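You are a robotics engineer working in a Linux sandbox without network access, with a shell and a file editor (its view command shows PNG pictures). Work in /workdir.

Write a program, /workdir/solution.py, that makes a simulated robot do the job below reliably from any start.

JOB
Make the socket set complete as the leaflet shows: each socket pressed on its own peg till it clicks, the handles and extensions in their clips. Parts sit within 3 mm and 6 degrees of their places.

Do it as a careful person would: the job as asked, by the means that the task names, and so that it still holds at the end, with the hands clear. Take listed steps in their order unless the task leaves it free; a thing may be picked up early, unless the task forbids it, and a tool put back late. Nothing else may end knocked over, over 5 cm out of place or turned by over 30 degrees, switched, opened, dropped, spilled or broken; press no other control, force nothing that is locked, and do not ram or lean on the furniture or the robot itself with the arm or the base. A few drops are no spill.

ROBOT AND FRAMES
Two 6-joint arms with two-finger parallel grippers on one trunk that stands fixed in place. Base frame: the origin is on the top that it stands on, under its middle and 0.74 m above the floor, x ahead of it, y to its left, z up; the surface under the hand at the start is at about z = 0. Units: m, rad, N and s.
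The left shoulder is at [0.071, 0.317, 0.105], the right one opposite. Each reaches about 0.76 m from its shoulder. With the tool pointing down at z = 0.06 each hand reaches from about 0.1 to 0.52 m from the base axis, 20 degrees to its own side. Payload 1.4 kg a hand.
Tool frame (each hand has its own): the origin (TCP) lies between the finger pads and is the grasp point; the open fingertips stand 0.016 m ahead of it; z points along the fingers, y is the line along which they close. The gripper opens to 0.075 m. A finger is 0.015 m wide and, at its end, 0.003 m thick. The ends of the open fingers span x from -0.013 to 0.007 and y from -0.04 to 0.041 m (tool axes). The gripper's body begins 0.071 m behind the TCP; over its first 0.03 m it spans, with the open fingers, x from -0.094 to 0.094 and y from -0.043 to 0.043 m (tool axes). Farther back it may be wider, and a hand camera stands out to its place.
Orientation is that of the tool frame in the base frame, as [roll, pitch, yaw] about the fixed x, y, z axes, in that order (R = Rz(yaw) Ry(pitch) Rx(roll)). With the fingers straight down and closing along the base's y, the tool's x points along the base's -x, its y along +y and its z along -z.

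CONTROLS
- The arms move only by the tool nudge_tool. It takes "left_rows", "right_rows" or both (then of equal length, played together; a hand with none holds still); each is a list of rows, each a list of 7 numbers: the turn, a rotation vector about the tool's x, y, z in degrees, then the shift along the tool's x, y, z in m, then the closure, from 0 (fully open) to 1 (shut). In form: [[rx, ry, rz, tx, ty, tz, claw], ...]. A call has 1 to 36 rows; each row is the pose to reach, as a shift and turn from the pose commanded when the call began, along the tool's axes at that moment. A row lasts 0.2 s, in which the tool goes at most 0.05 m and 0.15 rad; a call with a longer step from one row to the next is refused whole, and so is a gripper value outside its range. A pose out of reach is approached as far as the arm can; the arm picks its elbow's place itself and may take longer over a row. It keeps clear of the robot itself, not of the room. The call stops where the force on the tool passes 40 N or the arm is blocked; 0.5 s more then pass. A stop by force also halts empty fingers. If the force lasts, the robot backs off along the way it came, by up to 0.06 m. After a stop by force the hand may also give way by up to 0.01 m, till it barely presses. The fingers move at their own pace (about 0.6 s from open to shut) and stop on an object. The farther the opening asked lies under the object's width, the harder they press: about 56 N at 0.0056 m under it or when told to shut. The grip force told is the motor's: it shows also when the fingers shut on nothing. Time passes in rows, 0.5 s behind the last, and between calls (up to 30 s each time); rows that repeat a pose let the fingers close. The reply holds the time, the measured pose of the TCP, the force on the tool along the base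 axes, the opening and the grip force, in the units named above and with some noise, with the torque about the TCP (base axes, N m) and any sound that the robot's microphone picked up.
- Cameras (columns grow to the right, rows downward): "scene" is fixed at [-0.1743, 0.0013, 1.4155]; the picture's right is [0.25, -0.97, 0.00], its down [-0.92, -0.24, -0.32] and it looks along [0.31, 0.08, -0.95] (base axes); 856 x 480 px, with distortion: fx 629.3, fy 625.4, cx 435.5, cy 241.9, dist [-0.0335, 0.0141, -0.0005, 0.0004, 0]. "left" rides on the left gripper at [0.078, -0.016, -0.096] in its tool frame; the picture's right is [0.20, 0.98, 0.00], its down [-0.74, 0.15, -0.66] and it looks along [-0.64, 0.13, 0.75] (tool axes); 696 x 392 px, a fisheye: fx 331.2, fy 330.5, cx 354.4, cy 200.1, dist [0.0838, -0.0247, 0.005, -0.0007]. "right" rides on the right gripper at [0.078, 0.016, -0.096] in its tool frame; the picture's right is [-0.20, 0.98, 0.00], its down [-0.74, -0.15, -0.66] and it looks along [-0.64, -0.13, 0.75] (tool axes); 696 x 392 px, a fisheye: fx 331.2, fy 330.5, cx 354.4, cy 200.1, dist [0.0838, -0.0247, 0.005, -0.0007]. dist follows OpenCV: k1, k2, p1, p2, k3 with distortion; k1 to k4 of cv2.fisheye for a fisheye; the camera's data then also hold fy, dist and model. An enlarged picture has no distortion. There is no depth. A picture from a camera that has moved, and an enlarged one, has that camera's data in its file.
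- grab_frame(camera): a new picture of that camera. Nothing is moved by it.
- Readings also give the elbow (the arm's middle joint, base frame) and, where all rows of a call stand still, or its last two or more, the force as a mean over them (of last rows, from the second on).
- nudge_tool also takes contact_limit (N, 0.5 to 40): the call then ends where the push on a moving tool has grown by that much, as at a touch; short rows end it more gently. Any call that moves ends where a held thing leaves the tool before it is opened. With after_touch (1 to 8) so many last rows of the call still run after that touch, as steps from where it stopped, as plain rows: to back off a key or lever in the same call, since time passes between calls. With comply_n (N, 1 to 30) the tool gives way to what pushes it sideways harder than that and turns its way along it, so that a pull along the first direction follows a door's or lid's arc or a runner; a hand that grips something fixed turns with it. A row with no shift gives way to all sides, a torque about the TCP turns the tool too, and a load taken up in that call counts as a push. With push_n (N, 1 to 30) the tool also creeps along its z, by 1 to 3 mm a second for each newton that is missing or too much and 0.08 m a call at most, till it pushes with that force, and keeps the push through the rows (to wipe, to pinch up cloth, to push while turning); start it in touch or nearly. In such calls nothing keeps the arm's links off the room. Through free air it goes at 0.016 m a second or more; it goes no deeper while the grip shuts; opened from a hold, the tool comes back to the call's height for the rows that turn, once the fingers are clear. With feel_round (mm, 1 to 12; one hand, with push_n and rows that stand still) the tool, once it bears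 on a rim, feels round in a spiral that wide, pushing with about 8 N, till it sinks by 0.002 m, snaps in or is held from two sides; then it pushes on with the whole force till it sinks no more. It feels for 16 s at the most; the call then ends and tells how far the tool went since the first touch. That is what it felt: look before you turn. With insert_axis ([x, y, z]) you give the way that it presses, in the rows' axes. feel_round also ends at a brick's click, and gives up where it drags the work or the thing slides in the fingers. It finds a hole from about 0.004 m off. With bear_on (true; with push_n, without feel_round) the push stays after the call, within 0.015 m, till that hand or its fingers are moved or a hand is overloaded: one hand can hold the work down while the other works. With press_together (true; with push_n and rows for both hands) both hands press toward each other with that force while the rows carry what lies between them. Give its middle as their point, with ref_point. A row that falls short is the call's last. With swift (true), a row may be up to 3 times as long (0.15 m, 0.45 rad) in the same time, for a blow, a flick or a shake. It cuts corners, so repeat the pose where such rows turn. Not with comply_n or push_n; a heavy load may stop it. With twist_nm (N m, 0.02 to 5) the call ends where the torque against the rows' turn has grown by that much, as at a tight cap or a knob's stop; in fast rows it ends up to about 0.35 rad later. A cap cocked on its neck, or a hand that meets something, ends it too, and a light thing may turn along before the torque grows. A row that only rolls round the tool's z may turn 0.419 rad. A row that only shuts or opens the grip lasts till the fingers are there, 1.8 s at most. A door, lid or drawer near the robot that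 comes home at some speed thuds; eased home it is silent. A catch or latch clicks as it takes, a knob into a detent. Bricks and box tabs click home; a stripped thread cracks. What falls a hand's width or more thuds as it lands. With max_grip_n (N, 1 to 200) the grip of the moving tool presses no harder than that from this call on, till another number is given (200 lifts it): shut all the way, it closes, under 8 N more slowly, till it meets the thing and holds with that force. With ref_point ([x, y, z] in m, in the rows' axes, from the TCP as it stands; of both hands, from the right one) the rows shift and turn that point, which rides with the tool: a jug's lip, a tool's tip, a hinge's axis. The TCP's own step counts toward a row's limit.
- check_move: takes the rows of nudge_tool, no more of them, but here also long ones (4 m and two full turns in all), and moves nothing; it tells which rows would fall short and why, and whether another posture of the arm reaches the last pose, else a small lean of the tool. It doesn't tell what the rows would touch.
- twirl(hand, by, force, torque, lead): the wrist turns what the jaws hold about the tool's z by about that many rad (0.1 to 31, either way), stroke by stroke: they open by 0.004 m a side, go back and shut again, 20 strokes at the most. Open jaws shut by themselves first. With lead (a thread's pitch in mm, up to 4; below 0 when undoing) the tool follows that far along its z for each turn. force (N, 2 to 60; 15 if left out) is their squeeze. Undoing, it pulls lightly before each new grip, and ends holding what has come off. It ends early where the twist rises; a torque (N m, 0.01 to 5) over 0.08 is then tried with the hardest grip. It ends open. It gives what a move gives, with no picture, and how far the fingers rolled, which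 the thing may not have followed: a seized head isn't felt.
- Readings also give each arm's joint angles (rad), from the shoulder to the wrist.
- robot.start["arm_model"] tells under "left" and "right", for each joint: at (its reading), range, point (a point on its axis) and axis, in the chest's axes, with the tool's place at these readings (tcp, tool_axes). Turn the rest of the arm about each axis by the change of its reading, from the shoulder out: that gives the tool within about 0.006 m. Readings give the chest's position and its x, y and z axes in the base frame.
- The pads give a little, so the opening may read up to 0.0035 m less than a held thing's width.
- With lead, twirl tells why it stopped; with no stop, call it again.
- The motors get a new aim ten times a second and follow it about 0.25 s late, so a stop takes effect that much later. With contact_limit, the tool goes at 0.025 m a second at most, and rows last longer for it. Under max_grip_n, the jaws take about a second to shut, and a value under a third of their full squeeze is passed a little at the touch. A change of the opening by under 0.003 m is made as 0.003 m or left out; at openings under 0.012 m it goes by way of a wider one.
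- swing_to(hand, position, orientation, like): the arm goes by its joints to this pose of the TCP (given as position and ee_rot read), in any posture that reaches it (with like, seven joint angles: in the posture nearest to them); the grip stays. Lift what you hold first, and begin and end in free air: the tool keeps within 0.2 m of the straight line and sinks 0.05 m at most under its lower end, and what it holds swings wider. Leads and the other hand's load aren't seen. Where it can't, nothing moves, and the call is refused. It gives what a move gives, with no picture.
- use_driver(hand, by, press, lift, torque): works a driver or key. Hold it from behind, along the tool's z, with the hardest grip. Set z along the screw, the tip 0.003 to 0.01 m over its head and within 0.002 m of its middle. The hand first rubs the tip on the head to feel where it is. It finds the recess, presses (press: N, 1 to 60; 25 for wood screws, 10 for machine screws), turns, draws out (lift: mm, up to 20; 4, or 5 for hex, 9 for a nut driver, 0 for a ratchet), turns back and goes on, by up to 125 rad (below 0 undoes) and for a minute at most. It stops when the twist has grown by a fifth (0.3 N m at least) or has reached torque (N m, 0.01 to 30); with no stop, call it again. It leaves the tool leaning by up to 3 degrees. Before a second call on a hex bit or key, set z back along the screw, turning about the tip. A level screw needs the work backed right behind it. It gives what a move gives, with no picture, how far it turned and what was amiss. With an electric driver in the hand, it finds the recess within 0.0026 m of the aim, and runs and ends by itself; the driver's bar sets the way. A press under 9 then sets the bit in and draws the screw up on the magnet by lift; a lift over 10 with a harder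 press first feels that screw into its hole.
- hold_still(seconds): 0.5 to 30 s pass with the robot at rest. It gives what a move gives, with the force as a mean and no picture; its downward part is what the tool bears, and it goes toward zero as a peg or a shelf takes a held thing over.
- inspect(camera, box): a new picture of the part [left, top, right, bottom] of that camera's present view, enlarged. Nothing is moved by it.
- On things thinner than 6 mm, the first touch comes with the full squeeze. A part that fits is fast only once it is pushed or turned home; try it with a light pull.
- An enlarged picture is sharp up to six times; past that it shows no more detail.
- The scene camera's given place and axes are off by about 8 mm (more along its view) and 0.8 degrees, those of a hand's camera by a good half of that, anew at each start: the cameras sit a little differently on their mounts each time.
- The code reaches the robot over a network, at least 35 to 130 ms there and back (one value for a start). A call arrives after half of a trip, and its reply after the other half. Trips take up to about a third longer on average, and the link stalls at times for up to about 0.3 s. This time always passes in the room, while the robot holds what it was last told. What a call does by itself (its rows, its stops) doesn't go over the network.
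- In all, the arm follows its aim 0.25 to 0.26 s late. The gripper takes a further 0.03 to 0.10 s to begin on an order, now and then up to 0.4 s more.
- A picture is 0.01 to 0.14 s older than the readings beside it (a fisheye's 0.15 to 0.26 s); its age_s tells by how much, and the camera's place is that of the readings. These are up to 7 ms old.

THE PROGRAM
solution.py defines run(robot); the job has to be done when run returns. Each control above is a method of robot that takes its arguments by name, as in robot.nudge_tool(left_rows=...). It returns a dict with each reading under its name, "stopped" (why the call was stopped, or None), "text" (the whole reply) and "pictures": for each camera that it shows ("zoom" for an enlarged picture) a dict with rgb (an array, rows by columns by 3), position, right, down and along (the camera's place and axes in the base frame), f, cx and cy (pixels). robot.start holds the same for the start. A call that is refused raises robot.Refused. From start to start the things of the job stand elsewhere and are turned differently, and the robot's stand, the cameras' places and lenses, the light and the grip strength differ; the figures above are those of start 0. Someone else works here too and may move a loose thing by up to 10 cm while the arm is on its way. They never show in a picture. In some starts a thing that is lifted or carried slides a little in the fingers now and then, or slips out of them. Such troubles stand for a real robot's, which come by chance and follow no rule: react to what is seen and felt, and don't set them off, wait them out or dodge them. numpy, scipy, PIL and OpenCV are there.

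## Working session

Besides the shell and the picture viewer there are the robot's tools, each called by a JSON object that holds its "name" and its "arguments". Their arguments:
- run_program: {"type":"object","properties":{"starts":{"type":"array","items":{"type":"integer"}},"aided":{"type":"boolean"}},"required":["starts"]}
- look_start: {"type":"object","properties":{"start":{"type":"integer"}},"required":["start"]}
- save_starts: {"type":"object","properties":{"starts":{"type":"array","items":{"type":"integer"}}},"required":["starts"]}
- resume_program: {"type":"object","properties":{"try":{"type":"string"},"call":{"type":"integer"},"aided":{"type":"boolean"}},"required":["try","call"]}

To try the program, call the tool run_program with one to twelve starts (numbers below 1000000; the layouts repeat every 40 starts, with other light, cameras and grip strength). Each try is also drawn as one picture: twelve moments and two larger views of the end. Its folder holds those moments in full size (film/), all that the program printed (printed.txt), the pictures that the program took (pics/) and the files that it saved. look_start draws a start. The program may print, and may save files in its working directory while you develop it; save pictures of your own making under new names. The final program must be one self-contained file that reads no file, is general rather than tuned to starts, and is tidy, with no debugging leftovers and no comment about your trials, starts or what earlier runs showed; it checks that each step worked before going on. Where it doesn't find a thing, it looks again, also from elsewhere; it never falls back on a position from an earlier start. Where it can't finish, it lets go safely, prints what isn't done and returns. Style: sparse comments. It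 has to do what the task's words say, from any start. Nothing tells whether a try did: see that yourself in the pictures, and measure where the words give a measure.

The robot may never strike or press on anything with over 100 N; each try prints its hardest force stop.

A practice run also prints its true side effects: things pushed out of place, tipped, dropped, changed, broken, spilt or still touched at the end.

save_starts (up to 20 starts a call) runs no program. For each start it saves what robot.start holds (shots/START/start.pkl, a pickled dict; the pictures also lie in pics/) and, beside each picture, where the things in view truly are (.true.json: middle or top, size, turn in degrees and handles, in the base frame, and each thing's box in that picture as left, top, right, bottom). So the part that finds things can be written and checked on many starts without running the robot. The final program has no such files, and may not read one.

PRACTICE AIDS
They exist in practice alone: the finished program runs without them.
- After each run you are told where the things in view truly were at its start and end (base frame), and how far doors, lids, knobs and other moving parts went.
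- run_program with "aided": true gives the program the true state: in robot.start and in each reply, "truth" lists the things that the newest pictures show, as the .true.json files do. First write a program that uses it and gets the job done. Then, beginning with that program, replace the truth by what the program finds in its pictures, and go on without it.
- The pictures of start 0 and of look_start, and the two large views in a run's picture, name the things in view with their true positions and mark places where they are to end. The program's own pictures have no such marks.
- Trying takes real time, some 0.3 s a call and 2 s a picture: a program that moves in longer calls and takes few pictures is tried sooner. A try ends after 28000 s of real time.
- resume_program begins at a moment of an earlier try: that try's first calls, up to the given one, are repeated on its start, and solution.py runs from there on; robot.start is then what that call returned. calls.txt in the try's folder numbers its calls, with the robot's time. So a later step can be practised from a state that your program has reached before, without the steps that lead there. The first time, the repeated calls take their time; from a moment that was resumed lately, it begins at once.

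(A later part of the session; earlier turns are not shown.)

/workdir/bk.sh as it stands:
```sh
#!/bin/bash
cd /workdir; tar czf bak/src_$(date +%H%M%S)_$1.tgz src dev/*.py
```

```bash
cd /workdir; cat src/h_look.py src/i_job.py
```

```text
# ---------------------------------------------------------------- looking around

class Lookout:
    """Chooses views, keeps the arms calibrated and finds things."""

    def __init__(self, robot):
        self.robot = robot
        self.arms = [Arm(robot, 'left'), Arm(robot, 'right')]
        self.world = World(self.arms)
        self.rng = np.random.default_rng(0)
        self.views = []

    def travel(self, arm, goal, opening=None):
        opening = arm.opening if opening is None else opening
        for other in self.arms:
            if other is not arm and abs(other.joints - other.parking).max() > 0.1:
                other.swing(self.world.route(other, other.parking, other.opening, self.rng))
                other.aim_known = False
        if not arm.aim_known:
            arm.resync()
        arm.swing(self.world.route(arm, goal, opening, self.rng), opening)

    def get_clear(self, arm):
        """Lifts a hand that has been stopped, step by step along the freest of the ways that lead up."""
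        for _ in range(6):
            pose = arm.pose
            if pose[2, 3] > 0.07 and self.world.slack(arm, arm.joints[None], arm.opening)[0] > 6 * MM:
                return
            ways = unit(np.vstack([Z, Z + self.rng.normal(0, 0.8, (80, 3))]))
            ways = ways[arm.reaches(shift(0.025 * ways) @ pose, 0.0)]
            if len(ways):
                room = sum(self.world.slack(arm, arm.joints_for(shift(step * ways) @ pose), arm.opening).clip(max=0.01)
                           for step in (0.008, 0.025))
                with suppress(Trouble):
                    arm.line(shift(0.025 * ways[np.argmax(room + 0.03 * ways[:, 2])]) @ pose, learn=False)

    def draw_in(self):
        for arm in self.arms:
            arm.resync(rise=0.01)
            goal = arm.parking
            arm.swing([np.r_[arm.joints[0], goal[1:5], arm.joints[5]], goal], opening=5 * MM)

    def view_choices(self, arm, points, count=2500):
        """Random joint poses, and how well each of them shows each point."""
        r, bearing, z, yaw, tilt = self.rng.uniform([0.11, -1.9, 0.115, -1.8, -0.15], [0.45, 1.9, 0.19, 1.8, 0.5], (count, 5)).T
        places = arm.base[:3, 3] * [1, 1, 0] + np.c_[r * np.cos(bearing), r * np.sin(bearing), z]
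        tools = downward(places, bearing + yaw, tilt) @ about(X, self.rng.normal(0, 0.1, count))
        tools = tools[arm.reaches(tools, 0.08) & (places[:, 0] > 0.09)]
        tools = tools[self.world.slack(arm, arm.joints_for(tools), 5 * MM, wary=True) > 0.02]
        local = apply(inv(tools @ arm.mount), points)
        rays = at(tools, arm.mount[:3, 3])[:, None] - points
        distance, slant = norm(rays, axis=-1), np.arccos(unit(rays)[..., 2])
        pixels = arm.lens.image_of(local)
        tip = arm.lens.image_of(at(inv(arm.mount), Z * 0.016))
        behind_fingers = pixels[..., 1] > tip[1] - 25 + 0.5 * np.maximum(abs(pixels[..., 0] - tip[0]) - 30, 0)
        visible = arm.lens.inside(pixels, 18) & ~behind_fingers & ~self.world.hidden(at(tools, arm.mount[:3, 3]), points)
        quality = visible * np.clip((0.42 - distance) / 0.17, 0, 1)
        return arm.joints_for(tools), quality * np.clip(np.minimum(slant - 0.2, 1.1 - slant) / 0.2, 0, 1)

    def tour(self, arm, stops):
        """Visits the joint poses, nearest first, and yields a picture from each."""
        stops = list(stops)
        while stops:
            stop = stops.pop(np.argmin([norm((q - arm.joints) * [2, 1, 1, 1, 1, 1]) for q in stops]))
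            try:
                self.travel(arm, stop, 5 * MM)
            except Trouble as trouble:
                note('TOUR', str(trouble))
                for stopped in self.arms:
                    self.get_clear(stopped)
                continue
            view = arm.look()
            self.views.append((arm, view))
            yield view

    def mark_others(self, part, views):
        """Strikes the holder, the leaflet and the other parts from the views' backdrops."""
        world = self.world
        solids = [solid for other in world.parts if other is not part and other.pose is not None for _, solid in part_solids(other, other.pose)]
        solids += tiles(world.holder, -HOLDER_HALF, HOLDER_HALF, [0, RIM_TOP])
        solids += tiles(world.leaflet @ about(X, LEAFLET_LEAN), LEAFLET_SIZE * [-0.5, 0], LEAFLET_SIZE * [0.5, 0.5], [0])
        for view in views:
            view.backdrop = np.where(silhouette(view, solids, 2), -1, view.codes)

    def fit_holder(self, arm, view, start, loose):
        poses = {part: view.tool @ arm.hold if part is arm.held else part.pose for part in self.world.parts}
        solids = [solid for part, pose in poses.items() if pose is not None for _, solid in part_solids(part, pose)]
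        spread, reaches = ((0.03, 0.1), (20, 12, 8, 5, 3, 2, 2)) if loose else ((0.003, 0.012), (8, 5, 3, 2))
        fit = fit_edges(view, lambda T: holder_edges(self.world.parts, at(inv(T), view.eye)), start, view.tool,
                        np.repeat(spread, 3), reaches, silhouette(view, solids, 3) | (view.codes < 0))
        note('   holder', loose, fit.inliers, fit.share, (inv(view.tool) @ fit.pose @ inv(start) @ view.tool)[:3, 3] / MM)
        return fit if fit.inliers > (300 if loose else 60) and fit.share > 0.45 else None

    def sight_holder(self, arm, view, search=False):
        """Corrects the view's pose by the holder's print, and the arm's calibration with it."""
        world = self.world
        start = search_holder(view, world.parts, world.holder, 0.07, 10 * DEG) if search else world.holder
        fit = self.fit_holder(arm, view, start, search)
        if fit is None:
            return False
        view.pose = world.holder @ inv(fit.pose) @ view.pose
        view.tool = view.pose @ inv(arm.mount)
        arm.calibrate(view.joints, view.pose, fit.information)
        return True

    def find_holder(self):
        """Turns each hand towards the table's middle, and takes the holder's place from the better view of it."""
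        world = self.world
        for swing in (0.7, 1.05, 0.3):
            found = []
            for arm in self.arms:
                arm.swing([arm.parking - np.eye(6)[0] * arm.side * swing])
                view = arm.look()
                arm.swing([arm.parking])
                guess = search_holder(view, world.parts, shift(X * 0.3) @ about(Z, -np.pi / 2), 0.36, 20 * DEG)
                fit = self.fit_holder(arm, view, guess, loose=True)
                if fit:
                    level = shift(view.eye) @ turn(np.cross(fit.pose[:3, 2], Z)) @ shift(-view.eye) @ fit.pose
                    found.append((fit.inliers, shift(level[:3, 3] * [1, 1, 0]) @ about(Z, np.arctan2(level[1, 0], level[0, 0]))))
                    note('FOUND', arm.hand, fit.inliers, level[:3, 3] / MM)
            if found:
                world.holder = max(found, key=lambda item: item[0])[1]
                world.table_middle = world.holder[:3, 3]
                return
        raise Trouble('the holder is not to be found')

    def calibrate(self, arm, count=10):
        spots = apply(self.world.holder, grid(np.linspace(-0.16, 0.16, 7), np.linspace(-0.085, 0.085, 4), [0]))
        for batch in (1, 2, count - 3, 3, 3):
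            if len(arm.sightings) > count - 3:
                return
            joints, quality = self.view_choices(arm, spots)
            shown = quality.mean(1)
            keep = shown > (0.55 if batch > 1 else 0.8) * shown.max()
            joints, shown = joints[keep], shown[keep]
            taken = [q for q, _, _ in arm.sightings]
            stops = []
            for _ in range(batch):
                novelty = np.min([norm((joints - q) * [1, 1.5, 1.5, 2, 2, 0.8], axis=1) for q in taken + stops] or [shown], 0)
                stops.append(joints[novelty.argmax()])
            for view in self.tour(arm, stops):
                if not self.sight_holder(arm, view, search=len(arm.sightings) < 4):
                    self.sight_holder(arm, view, search=True)
        if len(arm.sightings) < count / 2:
            raise Trouble(f'the {arm.hand} hand cannot make out the holder')

    def scan(self, spots, sides=2.0):
        """Takes views that together show each spot from more than one side."""
        cells = np.unique(np.round(spots / 0.03), axis=0) * 0.03 + Z * 0.02
        need = np.full(len(cells), sides)
        views = []
        for arm in sorted(self.arms, key=lambda a: -abs(a.joints - a.parking).max()):
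            own = cells[:, 1] * arm.side > -0.05
            if need[own].sum() < 3:
                continue
            joints, quality = self.view_choices(arm, cells)
            stops = []
            while len(joints):
                gain = np.minimum(quality, need)[:, own].sum(1)
                best = gain.argmax()
                if gain[best] < min(6, 0.12 * len(cells)):
                    break
                stops.append(joints[best])
                need = np.maximum(need - quality[best], 0)
                quality[norm(joints - joints[best], axis=1) < 0.5] = 0
            for view in self.tour(arm, stops):
                self.sight_holder(arm, view)
                views.append(view)
        return views

    def survey(self):
        world = self.world
        world.leaflet = search_leaflet([view for _, view in self.views], world.holder)
        spots = world.free(world.spots())
        self.scan(spots[(abs(spots[:, :2] - [0.295, world.table_middle[1]]) < [0.255, 0.54]).all(1)])
        for arm in self.arms:
            arm.gain = white_balance([view for a, view in self.views if a is arm], world.holder)
        views = [arm.place_view(view) for arm, view in self.views]
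        for part in sorted(world.parts, key=lambda p: (-p.length, -p.radius)):
            self.identify(part, views, spots)

    def identify(self, part, views, spots):
        """Whether the part rests on one of the spots in its ordinary way."""
        self.mark_others(part, views)
        spots = self.world.free(spots)
        score, pose = locate(part, views, spots) if len(spots) else (0, None)
        note('  identify', part.name, score * 10)
        if score > 0.45:
            part.pose, part.stray = pose, False
        return score > 0.45

    def find(self, part):
        """Looks for a part in widening circles, and has a closer look at what seems to be it."""
        world, views = self.world, []
        for radius in (0.12, 0.25, 2.0):
            spots = world.spots(part.last_seen, radius + part.length / 3)
            views += self.scan(spots)
            for needed in (0.12, 0.22):
                score, pose = seek(world, part, views, spots, self.rng)
                if score < needed:
                    break
                middle = at(pose, Z * part.length / 2)
                spots = world.spots(middle, 0.02 + part.length / 2)
                if needed < 0.2:
                    views += self.scan(spots, 3.0)
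            else:
                resting = abs(pose[2, 2] - part.rest[2, 2]) < 0.15 and middle[2] < at(part.rest, Z * part.length / 2)[2] + 6 * MM
                if not (resting and self.identify(part, views, spots)):
                    part.pose, part.stray = pose @ about(Z, np.arctan2(pose[2, 1], pose[2, 0])), True
                compare(self, part, part.pose)
                return True
        return False

# ---------------------------------------------------------------- the job

def aligned(actual, wanted, along):
    """The smallest motion that brings a part's axis, and the point so far along it, to where they are wanted."""
    swing = np.cross(actual[:3, 2], wanted[:3, 2])
    return shift(at(wanted, Z * along)) @ turn(swing) @ shift(-at(actual, Z * along))


class Job(Lookout):
    def spot(self, arm, part):
        """Corrects the part's pose from a close view."""
        view = arm.look()
        if part.stray:
            self.sight_holder(arm, view)
            account_for(view, *scenery(self.world, part))
            pose = refine(self.world, part, part.pose[None], [view], self.rng, np.geomspace(2 * MM, 0.5 * MM, 5), free=[1, 1, 0, 0, 0, 1])
            total, seen = evidence(part, pose[None], [view])
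            there = total[0] > 0.03 * seen[0]
            note('spot', part.name, total[0] / (seen[0] + 1e-9), seen[0] / part.length / part.radius, (pose - part.pose)[:3, 3] / MM)
        else:
            self.mark_others(part, [view])
            score, pose = polish(part, part.pose, [view], strict=False)
            there, ends = score > 0.3, 0
            if isinstance(part, Tool):
                ends, slid = slide_along(part, pose, view)
                pose = slid if ends > 0.25 else pose
            note('spot', part.name, score, ends, (pose - part.pose)[:3, 3] / MM)
        if not there:
            part.lose()
            raise Trouble(f'the {part.name} is no longer where it was')
        part.pose = pose

    def pick(self, part, leg):
        arm, grip = leg.arm, inv(part.pose) @ leg.source
        opening = leg.grasp.width + (TAKING_SPARE if leg.merit > TIGHT else LEAVING_SPARE)
        self.travel(arm, arm.joints_for(hovering(arm, leg.source)), opening)
        self.spot(arm, part)
        compare(self, part, part.pose)
        arm.settle(hovering(arm, part.pose @ grip, 10 * MM), Z * TIP, 2 * MM, 3)
        arm.line(part.pose @ grip, learn=False)
        arm.set_opening(0)
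        width = arm.reading('gripper_width')
        hold = inv(arm.pose) @ part.pose
        note('  width', arm.hand, (width - leg.grasp.width) / MM, (inv(leg.grasp.hold) @ hold)[:3, 3] / MM, twist(leg.grasp.hold)[3:] / DEG)
        if abs(width + 1.2 * MM - leg.grasp.width) > 4 * MM:
            arm.set_opening(opening)
            part.lose()
            raise Trouble(f'missed the {part.name}')
        centred = hold.copy()
        centred[1, 2:] = 0, 0
        arm.held, arm.width = part, width
        arm.hold = aligned(hold, centred, at(inv(hold), Z * TIP)[2]) @ hold
        arm.line(hovering(arm, arm.pose))

    def measure_hold(self, arm):
        """Fits the held socket to an enlarged picture."""
        part = arm.held
        pixels = arm.lens.image_of(apply(inv(arm.mount) @ arm.hold, part_surface(part)))
        view = arm.look(np.r_[np.maximum(pixels.min(0) - 15, 0), np.minimum(pixels.max(0) + 15, arm.lens.size)])
        fits = []
        for slide in (0, -6 * MM, 6 * MM, -12 * MM):
            start = view.tool @ arm.hold @ shift(Z * slide)
            fits.append(fit_part(part, view, start, view.tool @ shift(Z * 0.008), [3 * MM, 1.5 * MM, 2 * MM, 0.01, 0.012, 0.01]))
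            if fits[-1].share > 0.6:
                break
        fit = max(fits, key=lambda fit: fit.share)
        hold = inv(view.tool) @ fit.pose
        note('  hold', len(fits), fit.inliers, fit.share, twist(hold @ inv(arm.hold))[3:] / DEG, (hold - arm.hold)[:3, 3] / MM)
        if fit.share < 0.36:
            raise Trouble(f'the {part.name} has shifted in the fingers')
        arm.hold = hold

    def sight_part(self, arm):
        """The held part's pose, by sight of the holder."""
        view = arm.look()
        self.sight_holder(arm, view)
        compare(self, arm.held, view.tool @ arm.hold)
        return view.tool @ arm.hold

    def line_up(self, arm):
        """Brings the held part over its mount; gives the tool's pose with the part at home."""
        part = arm.held
        home = self.world.home(part)
        arm.line(raised(aligned(arm.pose @ arm.hold, home, part.datum) @ arm.pose, part.clearance + 5 * MM))
        return aligned(self.sight_part(arm), home, part.datum) @ arm.pose

    def lower(self, arm, goal, past=0.0):
        """Comes straight down on the goal, aiming so far past it; gives the height at which the held part stops."""
        datum = at(arm.hold, Z * arm.held.datum)
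        arm.settle(raised(goal, arm.held.clearance), datum, 1.2 * MM, 6)
        arm.clicked = False
        arm.line(raised(goal, -past), step=0.004, learn=False)
        note('  down', (at(arm.pose, datum) - at(goal, datum)) / MM, arm.reading('ft_force'), (arm.pose @ arm.hold)[2, 2] / DEG)
        return (at(arm.pose, datum) - at(goal, datum))[2]

    def press(self, arm, goal):
        """Pushes the held socket down ever harder until it clicks, unless it stands on top of its peg."""
        foot, relaxed = arm.hold[:3, 3], arm.aim
        for force in (14, 18, 22):
            if arm.clicked:
                break
            arm.push(foot, force)
            miss = at(arm.pose, foot) - at(goal, foot)
            note('  push', force, miss / MM, arm.reading('ft_force'))
            if miss[2] > 6.5 * MM or norm(miss[:2]) > 5 * MM:
                break
        if arm.aim_known:
            arm.send([relaxed] * 2)

    def release(self, arm, spare):
        arm.set_opening(arm.reading('gripper_width') + spare + 1.5 * MM)
        arm.held = None
        arm.line(hovering(arm, arm.pose))

    def seat_socket(self, arm):
        """The picture leaves a held socket's distance a little open, so a miss is followed by nearer and farther guesses."""
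        part = arm.held
        for farther in np.array([-1, -3, 0.5, -2, 2, -4.5]) * MM:
            self.measure_hold(arm)
            seen = arm.hold
            sight = seen[:3, 3] - arm.mount[:3, 3]
            arm.hold = shift(sight * farther / norm(np.cross(sight, seen[:3, 2]))) @ seen
            goal = self.line_up(arm)
            self.lower(arm, goal)
            self.press(arm, goal)
            if arm.clicked:
                part.pose, part.seated = self.world.home(part), True
                self.release(arm, LEAVING_SPARE)
                return
            arm.line(raised(goal, 30 * MM))
            arm.hold = seen
        raise Trouble(f'the {part.name} does not click home')

    def seat_tool(self, arm):
        """Lays the tool in its clips. If it stops high, as on an end stop, it is tried a little to either side."""
        part = arm.held
        home, goal = self.world.home(part), self.line_up(arm)
        goals = shift(np.outer([0, -3.5, 3.5, -7, 7], home[:3, 2] * MM)) @ goal
        heights = []
        for goal in goals:
            heights.append(self.lower(arm, goal, 2 * MM))
            if min(heights) < max(2.5 * MM, max(heights) - 3 * MM):
                best = np.argmin(heights)
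                break
            arm.line(raised(goal, part.clearance))
        else:
            best = 0
        if best != len(heights) - 1:
            arm.line(raised(goal, part.clearance))
            self.lower(arm, goals[best], 2 * MM)
        arm.relax()
        part.pose = home
        self.release(arm, LEAVING_SPARE)
        self.check_tool(arm, part)

    def check_tool(self, arm, part):
        """Looks from the side whether a tool lies level between its end stops."""
        home = self.world.home(part)
        axis = apply(home, np.outer(np.linspace(-0.01, part.length + 0.01, 7), Z))
        joints, quality = self.view_choices(arm, axis)
        sight = unit(at(arm.pose_for(joints), arm.mount[:3, 3]) - axis[3])
        merit = quality.min(1) + quality.mean(1) - abs(sight @ home[:3, 2]) - 2 * abs(sight[:, 2] - 0.75)
        self.travel(arm, joints[merit.argmax()], 5 * MM)
        view = arm.look()
        self.sight_holder(arm, view)
        score = agreement(part, home @ shift(np.outer([-2, 0, 2], Z * MM)), [view], strict=False).max()
        slope = shaft_slope(part, home, view)
        note('  check', score, slope / DEG)
        compare(self, part, part.pose)
        part.seated = score > 0.37 and -1.4 * DEG < slope < 2.1 * DEG
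        if not part.seated:
            part.lose()

    def set_down(self, arm, rest):
        part = arm.held
        goal = aligned(arm.pose @ arm.hold, rest, part.length / 2) @ arm.pose
        arm.settle(raised(goal, 8 * MM), Z * TIP, 3 * MM, 2)
        arm.line(raised(goal, -2.5 * MM), learn=False)
        part.pose = shift(rest[:3, 3] * [1, 1, 0]) if rest[2, 2] > 0.7 else rest
        self.release(arm, TAKING_SPARE)
        if part.stray:
            part.lose()

    def carry(self, leg):
        part, arm = leg.part, leg.arm
        self.pick(part, leg)
        self.travel(arm, arm.joints_for(hovering(arm, leg.target)))
        if leg.rest is not None:
            self.set_down(arm, leg.rest)
        elif isinstance(part, Socket):
            self.seat_socket(arm)
        else:
            self.seat_tool(arm)

    def put_back(self, arm):
        """Sets the held part down on the table, in whichever way its grasp allows."""
        part, grasp = arm.held, Grasp(arm.hold, arm.width, 0.0)
        for stance in part.stances:
            places = resting_places(self.world, part, stance, self.rng, 40)
            choices = [approaches(self.world, arm, part, place, [grasp], TAKING_SPARE) for place in places]
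            usable = [(merits[0] + 4 * self.rng.random(), place, tools[0]) for place, (merits, tools) in zip(places, choices) if merits[0] > TIGHT]
            if usable:
                _, place, tool = max(usable, key=lambda item: item[0])
                self.travel(arm, arm.joints_for(hovering(arm, tool)))
                part.stray = True
                return self.set_down(arm, place)
        raise Trouble(f'no place to set the {part.name} down')

    def recover(self):
        """Gets the hands clear and empty after a setback."""
        for arm in self.arms:
            self.get_clear(arm)
            for _ in range(3):
                if arm.held:
                    with suppress(Trouble):
                        self.put_back(arm)
                    self.get_clear(arm)

    def put_home(self, part):
        setbacks = 0
        for _ in range(12):
            if part.seated or setbacks > 5:
                break
            try:
                if part.pose is None and not self.find(part):
                    break
                leg = plan_leg(self.world, part, self.rng, whim=min(setbacks, 4))
                if leg.part is None:
                    note('NO WAY', part.name, part.middle / MM)
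                    break
                note('LEG', leg.part.name, leg.arm.hand, leg.merit, 'home' if leg.rest is None else 'rest')
                self.carry(leg)
            except Trouble as trouble:
                setbacks += 1
                note('TROUBLE', str(trouble))
                self.recover()
        checkpoint(self, part.name)

    def complete(self):
        self.draw_in()
        self.find_holder()
        for arm in self.arms:
            self.calibrate(arm)
        self.survey()
        checkpoint(self, 'survey')
        for _ in range(3):
            for part in self.world.parts:
                self.put_home(part)
            for part in self.world.parts:
                if isinstance(part, Tool) and part.seated:
                    self.check_tool(min(self.arms, key=lambda arm: norm(arm.base[:3, 3] - part.middle)), part)
            if all(part.seated for part in self.world.parts):
                break

    def withdraw(self):
        for arm in self.arms:
            self.travel(arm, arm.parking)
```

```bash
cd /workdir; for f in dev/dbg.py dev/x1.py dev/x2.py dev/x3.py dev/x4.py dev/smoke.py dev/mock.py ev.sh nt.sh tmp/rt.py tmp/sk2.py tmp/ed.py; do echo "### $f"; cat $f; done; ls runs | tail -20
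```

```text
### dev/dbg.py
import pickle,time,traceback,os,re
LOG=[];SHOW=False;NOTES=open('notes.txt','w');CALLS=[0]
def note(*a,show=False):
    s=' '.join(x if isinstance(x,str) else str(np.round(np.asarray(x,float),2 if np.ndim(x)==0 else 1).tolist()) for x in a)
    NOTES.write(f'{CALLS[0]} {s}\n');NOTES.flush()
    if show: print(s)
class Counted:
    def __init__(s,r): s._r=r
    def __getattr__(s,k):
        v=getattr(s._r,k)
        if k in('start','Refused'): return v
        def f(**kw):
            CALLS[0]+=1
            if CALLS[0]>1500: raise SystemError('call cap')
            r=v(**kw)
            t=r['text'];heard=[l for l in t.split('\n') if not re.match('(left_|right_|time|chest|truth|\\s*$)',l) and 'stops so far' not in l and 'joints allow' not in l]
            if 'truth' in r: TRUTH[:]=r['truth']
            if heard and k not in('grab_frame','inspect'): note('    TEXT',k,' | '.join(heard)[:600])
            return r
        return f
_look=Arm.look
def _l(self,box=None):
    v=_look(self,box)
    LOG.append(dict(call=CALLS[0],hand=self.hand,png=cv2.imencode('.png',v.rgb)[1],lens=v.lens,pose=v.pose,tool=v.tool,joints=v.joints,gain=v.gain,opening=v.opening,
        truth=list(TRUTH),held=self.held and self.held.name,hold=self.hold,zoom=box is not None,holder=JOB[0].world.holder if JOB else None,parts={p.name:(p.pose,p.seated) for p in JOB[0].world.parts} if JOB else None))
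    return v
Arm.look=_l
JOB=[];TRUTH=[];MOVES=[]
_send=Arm.send
def _s(self,aims,opening=None):
    a0,q0=self.aim.copy(),self.joints
    try: _send(self,aims,opening)
    finally: MOVES.append(dict(call=CALLS[0],hand=self.hand,a0=a0,q0=q0,a=self.aim.copy(),q=self.joints,F=self.reading('ft_force'),M=self.reading('ft_torque'),held=self.held and self.held.name,hold=self.hold,base=self.read_base,edges=self.edges.copy(),sag=self.sag(self.joints)))
Arm.send=_s
def checkpoint(job,name):
    r=job.robot;job.robot=None;V=job.views;job.views=[]
    st=dict(arms=[{k:v for k,v in a.__dict__.items() if k not in('robot','reply','lens','held')}|dict(lens=dict(a.lens.__dict__,rgb=None),held=a.held and a.held.name) for a in job.arms],
        world={k:v for k,v in job.world.__dict__.items() if k not in('arms','parts')},parts={p.name:(p.pose,p.seated) for p in job.world.parts},calls=CALLS[0])
    job.robot=r;job.views=V;pickle.dump(st,open(f'ck_{CALLS[0]}.pkl','wb'));note('CHECKPOINT',name,str(CALLS[0]))
def restore(robot,path):
    st=pickle.load(open(path,'rb'));job=Job.__new__(Job);job.robot=robot;job.arms=[];job.rng=np.random.default_rng(1);job.views=[]
    for d in st['arms']:
        a=Arm.__new__(Arm);a.__dict__.update(d);l=View.__new__(View);l.__dict__.update(d['lens']);a.lens=l;a.clicked=False;a.aim_known=False;a.__dict__.setdefault('edges',np.array([-Arm.FRICTION,Arm.FRICTION]));a.robot=robot;a.reply=robot.start;job.arms.append(a)
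    job.world=World(job.arms);job.world.__dict__.update(st['world']);CALLS[0]=st['calls']
    for p in job.world.parts:
        p.pose,p.seated=st['parts'][p.name]
        for a in job.arms:
            if a.held==p.name: a.held=p
    JOB[:]=[job];return job
def save(): pickle.dump(LOG,open('log.pkl','wb'));pickle.dump(MOVES,open('moves.pkl','wb'))

def true_of(part):
    return next((t for t in TRUTH if t['name'] in(part.name,part.name.replace(' socket','-banded socket'))),None)
def compare(job,part,pose):
    t=true_of(part);H=next((t for t in TRUTH if 'holder' in t['name']),None)
    if H: compare.H=shift(np.array(H['centre'])*[1,1,0])@about(Z,H['yaw']*DEG)
    c=Z*part.length/2;mine=at(inv(job.world.holder)@pose,c)-at(part.home,c)
    if t and hasattr(compare,'H'): note('   VS est',mine/MM,'true',(at(inv(compare.H),t['centre'])-at(part.home,c))/MM,'tilt',t['tilt'],'yaw',t['yaw'])
    else: note('   VS est',mine/MM)
### dev/x1.py
def run(robot):
    t=time.time();robot=Counted(robot)
    try:
        job=Job(robot);JOB[:]=[job];w=job.world
        job.complete();job.withdraw()
        print('left:',[p.name for p in w.parts if not p.seated])
    except Exception: print(traceback.format_exc()[-420:])
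    save();print('real',round(time.time()-t),'calls',CALLS[0])
### dev/x2.py
class Dropper(Job):
    def drop(self,arm):
        part=arm.held;w=self.world;rng=self.rng2
        if rng.random()<.55:
            for _ in range(40):
                goal=shift(np.r_[rng.normal(0,[.04,.07]),rng.uniform(0,.05)])@arm.pose
                m=at(inv(w.holder)@goal@arm.hold,Z*part.length/2)
                if (abs(m[:2])<HOLDER_HALF).all() and arm.reaches(goal) and w.slack(arm,arm.joints_for(goal)[None],arm.width+.012)[0]>.012:
                    self.travel(arm,arm.joints_for(goal));break
        part.pose=arm.pose@arm.hold;arm.held=None;arm.set_opening(arm.width+12*MM);part.lose(fallen=True);part.seated=True
        self.get_clear(arm);note('DROP',part.name,part.last_seen/MM)
        spots=grid(np.arange(-.1,.101,.01),np.arange(-.1,.101,.01),[0]);spots=spots[norm(spots,axis=1)<.1]+part.last_seen*[1,1,0]
        self.scan(spots,4.0);note('DROPEND',part.name)
    def seat_socket(self,arm): return self.drop(arm) if arm.held in self.drops else Job.seat_socket(self,arm)
    def seat_tool(self,arm): return self.drop(arm) if arm.held in self.drops else Job.seat_tool(self,arm)
    def find(self,part):
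        if part.last_seen is None: return False
        spots=self.world.free_spots();spots=spots[norm((spots-part.last_seen)[:,:2],axis=1)<.13+part.length/3]
        note('DROP',part.name,part.last_seen/MM)
        views=self.scan(spots);note('DROPEND',part.name)
        return self.identify(part,views,spots)
def run(robot):
    t=time.time();robot=Counted(robot)
    try:
        job=Dropper(robot);JOB[:]=[job];w=job.world
        seed=int(abs(robot.start['left_position'][1])*1e4);job.rng2=np.random.default_rng(seed)
        job.draw_in();job.find_holder()
        for arm in job.arms: job.calibrate(arm)
        job.survey();checkpoint(job,'survey')
        job.drops=[w.parts[job.rng2.integers(a,b)] for a,b in((0,5),(5,9),(9,12),(10,12),(12,16),(16,20))]
        for p in w.parts: job.put_home(p)
        job.withdraw()
        print('left:',[p.name for p in w.parts if not p.seated])
    except Exception: print(traceback.format_exc()[-420:])
    save();print('real',round(time.time()-t),'calls',CALLS[0])
### dev/x3.py
class Dropper(Job):
    def drop(self,arm):
        part=arm.held;w=self.world;rng=self.rng2;self.drops.remove(part)
        if rng.random()<.55:
            for _ in range(40):
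                goal=shift(np.r_[rng.normal(0,[.04,.07]),rng.uniform(0,.05)])@arm.pose
                m=at(inv(w.holder)@goal@arm.hold,Z*part.length/2)
                if (abs(m[:2])<HOLDER_HALF).all() and arm.reaches(goal) and w.slack(arm,arm.joints_for(goal)[None],arm.width+.012)[0]>.012:
                    self.travel(arm,arm.joints_for(goal));break
        part.pose=arm.pose@arm.hold;arm.held=None;arm.set_opening(arm.width+12*MM);part.lose()
        raise Trouble('INJECTED')
    def seat_socket(self,arm): return self.drop(arm) if arm.held in self.drops else Job.seat_socket(self,arm)
    def seat_tool(self,arm): return self.drop(arm) if arm.held in self.drops else Job.seat_tool(self,arm)
def run(robot):
    t=time.time();robot=Counted(robot)
    try:
        job=Dropper(robot);JOB[:]=[job];w=job.world
        seed=int(abs(robot.start['left_position'][1])*1e4)+7;job.rng2=np.random.default_rng(seed)
        job.drops=[w.parts[job.rng2.integers(a,b)] for a,b in((0,8),(8,12),(12,16),(16,20))]
        job.complete();job.withdraw()
        print('left:',[p.name for p in w.parts if not p.seated])
    except Exception: print(traceback.format_exc()[-420:])
    save();print('real',round(time.time()-t),'calls',CALLS[0])
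### dev/x4.py
def closeup(job,point,direction,half):
    best=None
    for arm in job.arms:
        rng=job.rng;n=30000
        d=rng.uniform(0.11,0.2,n);eye=point+d[:,None]*unit(direction+rng.normal(0,0.08,(n,3)))
        R=downward(np.zeros((n,3)),rng.uniform(-np.pi,np.pi,n),rng.uniform(-0.3,1.0,n))@about(X,rng.normal(0,0.2,n))
        T=shift(eye-at(R,arm.mount[:3,3]))@R
        px=arm.lens.image_of(at(inv(T@arm.mount),point));tip=arm.lens.image_of(at(inv(arm.mount),Z*0.016))
        ok=arm.reaches(T,0.08)&arm.lens.inside(px,70)&((px[:,1]<tip[1]-60+0.5*np.maximum(abs(px[:,0]-tip[0])-90,0)))
        if not ok.any(): continue
        T,px,d,eye=T[ok],px[ok],d[ok],eye[ok];s=job.world.slack(arm,arm.joints_for(T),5*MM)
        cost=d*3+norm(unit(eye-point)-unit(direction),axis=1)+(s<0.012)*9;k=cost.argmin()
        if cost[k]<9 and(best is None or cost[k]<best[0]): best=(cost[k],arm,T[k])
    if best is None: note('none');return
    _,arm,T=best
    job.travel(arm,arm.joints_for(T),5*MM);v=arm.look();ok=job.sight_holder(arm,v);LOG[-1].update(pose=v.pose,tool=v.tool)
    c=v.project(point);r=half*v.lens['f']/norm(v.eye-point)
    z=arm.look(np.clip(np.r_[c-r*np.array([1.3,1]),c+r*np.array([1.3,1])],0,np.r_[v.size,v.size]))
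    LOG[-1]['pose']=v.pose@inv(v.read_pose)@z.read_pose;note('close',ok,at(inv(job.world.holder),v.eye)/MM,norm((z.read_pose-v.read_pose).ravel()))
def run(robot):
    robot=Counted(robot)
    try:
        job=restore(robot,'/workdir/runs/022_start73/ck_113.pkl');w=job.world;H=w.holder
        for a in job.arms: a.aim_known=False
        for p,d,h in [((-140,-60,22),(-1,0,.55),45),((-150,-60,22),(0,-1,.7),45),((-20,-60,22),(-1,0,.6),45),((0,-60,22),(0,-1,.7),55),((110,-60,22),(1,0,.6),45),((130,-60,22),(0,-1,.7),55),((60,-60,22),(0,-1,.7),55)]:
            try: closeup(job,at(H,np.array(p)*MM),H[:3,:3]@d,h*MM)
            except Trouble as e: note(str(e))
        for part in w.parts[16:]:
            side=np.cross(Z,part.pose[:3,2]);side*=-np.sign(side@(part.middle-[0.25,0,0]))
            try: closeup(job,part.middle,side+Z*.8,part.length*.45)
            except Trouble as e: note(str(e))
    except Exception: print(traceback.format_exc()[-500:])
    save()
### dev/smoke.py
"""Runs the logic on a kinematic mock, with made-up vision and random faults."""
import sys,collections;sys.path[:0]=['/workdir/dev']
from data import *
M=load('\nNOTES=[]\ndef note(*a): NOTES.append(a)\ndef compare(*a): pass\ndef checkpoint(*a): pass');from _all import *
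n=int(sys.argv[1]);fault=float(sys.argv[2]);rng=np.random.default_rng(n);r=Robot(M,n);job=Job(r);w=job.world;t=time.time()
TRUE={p.name:true_pose(M,p,np.eye(4),r.truth) for p in w.parts}
for i,(k,v) in enumerate(TRUE.items()):
    if v is None: TRUE[k]=shift([.1+.012*i,r.holder()[1,3]+.56*(-1)**i,0])
keep=sys.argv[3].split(',') if len(sys.argv)>3 else None
M.search_holder=lambda *a:r.holder();M.search_leaflet=lambda v,H:H@shift(Y*.16);M.white_balance=lambda *a:np.ones(3,np.float32)
M.fit_edges=lambda view,e,start,*a,**k:Fit(start,np.eye(6)*1e6,500,.8 if rng.random()>fault else .2)
Arm.calibrate=lambda s,q,c,i:s.sightings.append((q,c,i))
def loc(part,views,spots,*a,**k): return (.8,TRUE[part.name])
def sk(world,part,views,spots,g):
    T=shift(part.last_seen*[1,1,0]) if part.last_seen is not None else shift(TRUE[part.name][:3,3]*[1,1,0])
    if rng.random()<fault: return .1,T
    if rng.random()<.6: return .5,TRUE[part.name]
    return .5,T@about(Z,rng.uniform(0,6))@shift(Z*.014)@part.stances[rng.integers(len(part.stances))]
M.seek=sk;M.refine=lambda w,p,poses,*a,**k:poses[0];M.evidence=lambda *a:(np.array([.5]),np.array([1.]));M.shaft_slope=lambda *a:0 if rng.random()>fault else .1
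M.locate=loc;M.polish=lambda part,pose,*a,**k:(.8 if rng.random()>fault else .1,pose);M.slide_along=lambda p,pose,v:(.5,pose)
M.agreement=lambda part,poses,*a,**k:.8-abs(np.arange(len(poses))-len(poses)//2)*.01
pick=Job.pick
def _p(s,part,leg):
    r.grip[leg.arm.hand]=0;r.want=leg.grasp.width-.001;pick(s,part,leg)
Job.pick=_p;nud=r.nudge_tool
def _n(**k):
    h='left' if 'left_rows' in k else 'right';a=job.arms[h=='right'];c=k[h+'_rows'][-1][6]
    if c==1 and not a.held and r.width[h]>.01: r.grip[h]=r.want
    if c<1: r.grip[h]=0
    o=nud(**k);a.reply=o
    if a.held and isinstance(a.held,Socket) and norm(at(a.pose,a.hold[:3,3])-w.home(a.held)[:3,3])<.02 and (a.pose@a.hold)[2,3]<PLATE-.002 and rng.random()>fault: o['text']='heard: snap'
    if rng.random()<fault/8 and job.views and all(p.pose is not None for p in w.parts): o['stopped']='force';r.cmd={h:r.T(h) for h in r.cmd}
    if a.held and rng.random()<fault/10: r.grip[h]=0;o[h+'_gripper_width']=0;r.cmd={h:r.T(h) for h in r.cmd}
    return o
r.nudge_tool=_n
if keep:
    sv=Job.survey
    def _s(s):
        sv(s)
        for p in w.parts:
            if not any(p.name.startswith(k) for k in keep): p.pose,p.seated=w.home(p),True
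    Job.survey=_s
M.Job=lambda robot:job
if hasattr(M,'run'): M.run(r)
else: job.complete();job.withdraw()
print('left',[p.name for p in w.parts if not p.seated],'calls',r.calls,round(time.time()-t),'s',collections.Counter(' '.join(str(x)[:38] for x in a[:2]) for a in M.NOTES if a[0] in('TROUBLE','TOUR','NO WAY')))
### dev/mock.py
import sys,pickle,glob,time,copy;sys.path[:0]=['/workdir/tmp']
from tr import truth
def load(extra=''):
    ns={};src=''.join(open(f).read() for f in sorted(glob.glob('/workdir/src/*.py')))+extra
    open('/workdir/tmp/_all.py','w').write(src);import importlib,_all;return importlib.reload(_all)
import numpy as np
from scipy.spatial.transform import Rotation
class Robot:
    class Refused(Exception): pass
    def __init__(s,M,n):
        s.M=M;s.start=pickle.load(open(f'/workdir/shots/{n%40}/start.pkl','rb'));s.truth=truth(n%40);s.calls=0;s.rows=0
        s.arms={h:M.Arm(s,h) for h in('left','right')};s.cmd={h:a.read_pose() for h,a in s.arms.items()}
        s.q={h:a.joints for h,a in s.arms.items()};s.width={h:0.075 for h in s.arms};s.trace=[];s.grip={h:0 for h in s.arms}
    def T(s,h): return s.arms[h].read_base@s.M.forward(s.q[h])
    def reply(s):
        r=dict(stopped=None,text='',time=s.rows*0.2);s.calls+=1
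        for h in s.arms:
            T=s.T(h);r[h+'_position']=T[:3,3].tolist();r[h+'_ee_rot']=Rotation.from_matrix(T[:3,:3]).as_euler('xyz').tolist()
            r[h+'_joint angles']=[0]*7;r[h+'_gripper_width']=max(s.width[h],s.grip[h]);r[h+'_ft_force']=[0,0,0]
        return r
    def to(s,h,T):
        M=s.M;q=M.inverse(M.inv(s.arms[h].read_base)@T);assert M.joint_room(q)>-1e-3,('short',q)
        F=M.Arm.FRICTION;s.q[h]=np.clip(s.q[h],q-F,q+F);s.cmd[h]=T;s.trace.append((h,s.q[h]))
    def nudge_tool(s,left_rows=None,right_rows=None,**kw):
        h='left' if left_rows else 'right';rows=np.array(left_rows or right_rows);M=s.M;T0=s.cmd[h];assert len(rows)<=36
        for r in rows:
            T=T0@M.shift(r[3:6])@M.turn(r[:3]*M.DEG);d=M.twist(M.inv(s.cmd[h])@T)
            assert M.norm(d[:3])<=0.05 and M.norm(d[3:])<=0.15 and 0<=r[6]<=1,(d,r)
            s.to(h,T);s.width[h]=(1-r[6])*0.075;s.rows+=1
        return s.reply()
    def swing_to(s,hand,position,orientation,like=None):
        T=s.M.shift(position);T[:3,:3]=Rotation.from_euler('xyz',orientation).as_matrix();s.to(hand,T);return s.reply()
    def pic(s,camera):
        p=dict(s.start['pictures'][camera])
        if camera!='scene':
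            T=s.T(camera)@s.arms[camera].read_mount;p.update(position=T[:3,3],right=T[:3,0],down=T[:3,1],along=T[:3,2])
        return p
    def grab_frame(s,camera): s.calls+=1;return dict(pictures={camera:s.pic(camera)})
    def inspect(s,camera,box): s.calls+=1;return dict(pictures={'zoom':s.pic(camera)})
    def holder(s):
        H=s.truth['socket holder'];return s.M.shift(np.array(H['centre'])*[1,1,0])@s.M.about(s.M.Z,H['yaw']*s.M.DEG)
### ev.sh
#!/bin/bash
# ev.sh RUNPREFIX : the unusual events of each run
for d in /workdir/runs/$1*; do echo "== $(basename $d)"; python - $d <<'PY'
import sys,re
last='';out=[];n=0;leg=''
for l in open(sys.argv[1]+'/notes.txt'):
    l=re.sub(' +',' ',l.strip());c,_,t=l.partition(' ');s=None
    if t.startswith('LEG'):
        leg=t[4:];n=0
        if 'rest' in t and 'socket' in t: s=t
    elif t.startswith('down'):
        n+=1
        if n>1: s=f'retry{n} '+leg.split(' socket')[0]
    elif t.startswith(('TROUBLE','TOUR','NO WAY')): s=t.replace('TROUBLE ','T ').replace('the ','').replace('is no longer where it was','gone').replace('something slipped out of','slip')[:70]
    elif t.startswith('TEXT') and re.sub(r'TEXT \w+ ','',t)!='heard: snap': s=re.sub(r'TEXT \w+ ','',t)[:70]
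    elif t.startswith('identify'):
        v=re.findall(r'[\d.]+',t)
        if int(c)>140 or not v or float(v[0])<5.5 or (len(v)>1 and float(v[1])>.75*float(v[0])): s='id '+t[9:].replace(' socket','')
    elif t.startswith('check'):
        v=[float(x) for x in t.split()[1:]]
        if v[0]<.45 or abs(v[1])>2.2: s=t
    if s: out.append(c+' '+s)
print('; '.join(out)[:int(sys.argv[2]) if len(sys.argv)>2 else 1900])
PY
done
### nt.sh
#!/bin/bash
# nt.sh RUN [pattern-to-drop]
grep -v " in \[\|holder\|CHECK${2:+\|$2}" /workdir/runs/$1*/notes.txt | cut -c1-150 | sed 's/\.0\b//g; s/, /,/g; s/  */ /g'
### tmp/rt.py
import pickle,glob,sys,re
for d in sorted(sum([glob.glob('/workdir/runs/%s*'%p) for p in sys.argv[2:]],[])):
    L=pickle.load(open(d+'/log.pkl','rb'));out=[];last=None
    for v in L:
        t=next((t for t in v['truth'] if t['name']==sys.argv[1]),None)
        if t:
            k=(t['tilt'],round(t['centre'][2]*1e3),v['held']==sys.argv[1])
            if k!=last: out.append(f"{v['call']}:{k[0]:.0f}@{k[1]}{'H'*k[2]}")
            last=k
    print(d[-11:],' '.join(out))
print(t)
### tmp/sk2.py
from sys import path,argv;path[:0]=['/workdir/dev']
from drops import *;import os
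M=load('\ndef note(*a): pass');from _all import *
def get(f):
    c=pickle.load(open(f,'rb'));V=[]
    for d in c['V']:
        v=View.__new__(View);v.__dict__.update(d);v.rgb=cv2.imdecode(d['png'],1);v.codes=v.backdrop=np.where(hand_cover(v),-1,colour_codes(v.smooth(.6)));V.append(v)
    job=case_job(M,c,V);w=job.world
    for p in w.parts: p.seated&=p.pose is not None
    return c,V,job,next(p for p in w.parts if p.name==c['name'])
if __name__=='__main__':
  F=sorted(glob.glob('/workdir/tmp/cases/*.pkl'));F=[f for f in F if re.search(argv[1],f.split('/')[-1]+' '+pickle.load(open(f,'rb'))['name'])];k,n=(int(argv[2]),2) if len(argv)>2 else (0,1)
  for f in F[k::n]:
    c,V,job,part=get(f);w=job.world;spots=w.spots(c['at'],.12);rng=np.random.default_rng(1)
    s,pose=seek(w,part,V,spots,rng);m=at(pose,Z*part.length/2);e=''
    if c['true']:
        e=f"e{norm(m-c['true'][0])/MM:.0f} "+(f"t{np.degrees(np.arccos(pose[2,2]))-c['true'][1]:.0f}" if isinstance(part,Socket) else f"y{(np.degrees(np.arctan2(pose[1,2],pose[0,2]))-c['true'][2]+180)%360-180:.0f}")
    neg=''
    if os.environ.get('NEG'):
        part.pose=pose;other=next(p for p in make_parts() if p.name==('short extension','grey socket','black socket')[len(V)%3]);neg=f' n{seek(w,other,V,spots,rng)[0]*100:.0f}'
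    print(f.split('/')[-1][:-4],part.name.replace(' socket','')[:9],f'{s*100:.0f}',e+neg,end='; ',flush=True)
### tmp/ed.py
def sub(f,a,b):
    f='/workdir/src/'+f if '/' not in f else f
    s=open(f).read();assert a in s,(f,a);open(f,'w').write(s.replace(a,b))
def cut(f,a,b,new):
    f='/workdir/src/'+f;s=open(f).read();i=s.index(a);j=s.index(b,i) if b else len(s);open(f,'w').write(s[:i]+new+s[j:])
037_start92
037_start95
040_start44
040_start61
040_start76
040_start86
040_start92
040_start95
041_start44
041_start61
041_start76
041_start86
041_start92
041_start95
042_start43
042_start50
042_start58
042_start61
042_start67
042_start76
```

```bash
cd /workdir; ./bk.sh c7start >/dev/null; python tmp/rt.py "ratchet handle" 042 | cut -c1-400; grep -h "down\|LEG" runs/04[012]*/notes.txt | grep -A2 "LEG.*\(extension\|handle\).*home" | grep -v "^--" | awk '/LEG/{n=$3; if($0~/socket/)n=""} /down/{if(n!="")print n,$3,$4,$5,$NF}' | sed 's/, */,/g' | sort | awk '{printf "%s%s", ($1==p?" ":"\n"$1" "), $2 $3; p=$1}' | cut -c1-900
```

```text
long [-0.0,0.2,2.4]3.8] [-0.0,0.4,1.5]1.3] [-0.2,0.7,1.5]4.0] [-0.2,1.0,0.3]0.6] [-0.3,0.4,-1.3]-0.76 [-0.4,-0.8,1.4]1.6] [-0.4,0.1,-0.5]2.2] [-0.4,0.2,-0.8]1.3] [-0.5,0.4,6.7]8.9] [-0.6,2.5,4.5]4.4] [-0.7,0.2,0.3]0.7] [-1.5,-2.6,-0.4]0.56 [0.2,-0.8,1.3]2.8] [0.2,0.7,5.2]7.3] [0.5,0.5,2.4]-0.09 [0.6,0.9,1.6]2.3] [0.7,-0.6,-1.1]-0.4 [2.9,-4.0,8.3]3.1]
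ratchet [-0.0,0.6,2.2]0.6] [-0.1,-0.5,0.8]0.0 [-0.3,2.7,6.8]2.4] [-0.7,-0.8,0.9]0.33 [-0.9,0.8,1.0]-0.46 [-1.2,-1.7,5.9]4.6] [-1.4,-0.9,7.8]6.0] [-1.6,0.3,7.4]6.1] [-3.3,7.5,10.3]6.9] [0.0,-0.3,3.5]1.1] [0.1,-0.5,-1.9]-0.9] [0.1,-0.5,3.1]1.4] [0.1,-0.7,1.8]-1.7] [0.7,-0.1,-1.0]-0.24 [0.8,-1.0,-0.2]-0.5] [1.1,-1.4,0.0]-0.9] [1.5,-3.2,3.6]1.3] [1.8,-4.1,6.1]-0.5]
short [-0.0,-0.0,0.4]2.5] [-0.2,-1.0,5.4]7.3] [-0.5,0.3,5.2]6.9] [-0.7,0.6,7.8]5.3] [-1.0,-1.3,1.0]2.0] [-1.2,-0.1,-0.1]0.27 [0.2,0.2,1.4]1.6] [0.2,1.2,-1.6]0.44 [0.3,-1.1,1.9]2.8] [1.4,1.5,6.5]4.7]
spinner [-0.1,-0.3,2.7]1.6] [-0.1,-0.3,3.0]-0.1 [-0.1,-3.7,2.1]1.31 [-0.3,0.2,-0.5]-0.09 [-0.3,0.9,2.6]4.7] [-0.4,-2.2,2.3]3.6] [-0.5,0.4,0.2]1.5] [-0.7,-0.3,0.8]1.1] [-0.7,-0.4,2.0]4.1] [-1.2,-0.9,4.8]6.4] [0.0,-0.6,0.9]0.6] [0.2,-0.8,3.4]2.7] [0.2,-1.0,0.9]0.9] [0.2,-1.0,2.3]1.6] [0.5,-0.7,-1.4]-0.21 [0.6,0.1,3.0]-0.2 [0.6,0.2,-1.2]0.02 [0.9,-1.6,2.2]2.1] [1.3,0.1,0.8]3.1] [1.9,0.8,10.5]16.2]Traceback (most recent call last):
  File "/workdir/tmp/rt.py", line 3, in <module>
    L=pickle.load(open(d+'/log.pkl','rb'));out=[];last=None
                  ~~~~^^^^^^^^^^^^^^^^^^^
FileNotFoundError: [Errno 2] No such file or directory: '/workdir/runs/042_start43/log.pkl'
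```

```bash
cd /workdir; python tmp/rt.py "ratchet handle" 042_start5 042_start67 042_start76 | cut -c1-500; ls runs/042_start43 runs/042_start61 | head -30; tail -n 5 runs/042_start43/notes.txt runs/042_start61/notes.txt | cut -c1-200; cat runs/042_start43/printed.txt | tail -5; free -m
```

```text
042_start50 6:1@17 884:0@57H 896:7@36 923:9@36 1150:12@36
042_start58 6:1@17 680:2@54H 689:15@35
042_start67 6:1@17 787:1@56H 795:15@35
042_start76 6:1@17 805:1@56H 815:6@36
{'name': 'ratchet handle', 'centre': [0.287, 0.145, 0.036], 'size': [0.23, 0.036, 0.036], 'yaw': -97.0, 'tilt': 6, 'foot_top_z': [0.016, 0.056]}
runs/042_start43:
calls.txt
ck_120.pkl
ck_143.pkl
ck_223.pkl
ck_239.pkl
ck_270.pkl
ck_287.pkl
ck_305.pkl
ck_328.pkl
ck_346.pkl
ck_369.pkl
ck_385.pkl
film
film.png
notes.txt
pics
printed.txt
solution.py

runs/042_start61:
calls.txt
ck_118.pkl
ck_143.pkl
ck_166.pkl
ck_186.pkl
ck_204.pkl
ck_227.pkl
ck_301.pkl
ck_332.pkl
==> runs/042_start43/notes.txt <==
546    holder 0.0 0.0 0.0 [0.0, -0.0, -0.0]
548    holder 0.0 0.0 0.0 [0.0, 0.0, 0.0]
550    holder 0.0 0.0 0.0 [0.0, 0.0, 0.0]
552    holder 0.0 0.0 0.0 [0.0, -0.0, -0.0]
554    holder 0.0 250.0 0.54 [-1.1, -0.4, 0.0]

==> runs/042_start61/notes.txt <==
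725    holder 0.0 294.0 0.67 [-0.3, -0.7, 1.6]
727    holder 0.0 292.0 0.72 [-1.7, -0.2, 0.5]
731    holder 0.0 249.0 0.71 [-0.5, -0.4, -0.4]
733    holder 0.0 552.0 0.71 [-0.1, 1.1, -0.4]
735    holder 0.0 573.0 0.68 [-0.7, -0.2, 1.4]
               total        used        free      shared  buff/cache   available
Mem:            3984         454        2860          13         900        3529
Swap:              0           0           0
```

```bash
cd /workdir; ls bak | tr '\n' ' '; for r in 037_start92 040_start44 041_start44; do echo "## $r"; awk '/def seat_tool/,/def check_tool/' runs/$r/solution.py | head -34; done | head -90
```

```text
src_042532_a.tgz src_045800_b.tgz src_053318_preseek.tgz src_070914_c7start.tgz ## 037_start92
    def seat_tool(self, arm):
        """Lays the tool in its clips and rubs it to and fro, so that it drops between the end stops."""
        part = arm.held
        goal = self.lower(arm)
        axis, point = self.world.home(part)[:3, 2], at(arm.hold, Z * part.datum)
        for slide in (5 * MM, -5 * MM, 0):
            height = (at(arm.pose, point) - at(goal, point))[2]
            arm.line(shift(axis * slide + Z * (height - 3 * MM * bool(slide))) @ goal, step=0.002, learn=False)
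            note('  rub', (at(arm.pose, point) - at(goal, point)) / MM, arm.reading('ft_force'))
        part.pose = self.world.home(part)
        self.release(arm, LEAVING_SPARE)
        self.check_tool(arm, part)

    def check_tool(self, arm, part):
## 040_start44
    def seat_tool(self, arm):
        """Lays the tool in its clips and rubs it to and fro, so that it drops between the end stops."""
        part = arm.held
        goal = self.lower(arm)
        axis, point = self.world.home(part)[:3, 2], at(arm.hold, Z * part.datum)
        for slide in (5 * MM, -5 * MM, 0):
            height = (at(arm.pose, point) - at(goal, point))[2]
            arm.line(shift(axis * slide + Z * (height - 3 * MM * bool(slide))) @ goal, step=0.002, learn=False)
            note('  rub', (at(arm.pose, point) - at(goal, point)) / MM, arm.reading('ft_force'))
        part.pose = self.world.home(part)
        self.release(arm, LEAVING_SPARE)
        self.check_tool(arm, part)

    def check_tool(self, arm, part):
## 041_start44
    def seat_tool(self, arm):
        """Lays the tool in its clips and rubs it to and fro, so that it drops between the end stops."""
        part = arm.held
        goal = self.lower(arm)
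        axis, point = self.world.home(part)[:3, 2], at(arm.hold, Z * part.datum)
        for slide in (5 * MM, -5 * MM, 0):
            height = (at(arm.pose, point) - at(goal, point))[2]
            arm.line(shift(axis * slide + Z * (height - 3 * MM * bool(slide))) @ goal, step=0.002, learn=False)
            note('  rub', (at(arm.pose, point) - at(goal, point)) / MM, arm.reading('ft_force'))
        part.pose = self.world.home(part)
        self.release(arm, LEAVING_SPARE)
        self.check_tool(arm, part)

    def check_tool(self, arm, part):
    def seat_tool(self,arm): return self.drop(arm) if arm.held in self.drops else Job.seat_tool(self,arm)
    def find(self,part):
        if part.last_seen is None: return False
        spots=self.world.free_spots();spots=spots[norm((spots-part.last_seen)[:,:2],axis=1)<.13+part.length/3]
        note('DROP',part.name,part.last_seen/MM)
        views=self.scan(spots);note('DROPEND',part.name)
        return self.identify(part,views,spots)
def run(robot):
    t=time.time();robot=Counted(robot)
    try:
        job=Dropper(robot);JOB[:]=[job];w=job.world
        seed=int(abs(robot.start['left_position'][1])*1e4);job.rng2=np.random.default_rng(seed)
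        job.draw_in();job.find_holder()
        for arm in job.arms: job.calibrate(arm)
        job.survey();checkpoint(job,'survey')
        job.drops=[w.parts[job.rng2.integers(a,b)] for a,b in((0,5),(5,9),(9,12),(10,12),(12,16),(16,20))]
        for p in w.parts: job.put_home(p)
        job.withdraw()
        print('left:',[p.name for p in w.parts if not p.seated])
    except Exception: print(traceback.format_exc()[-420:])
```

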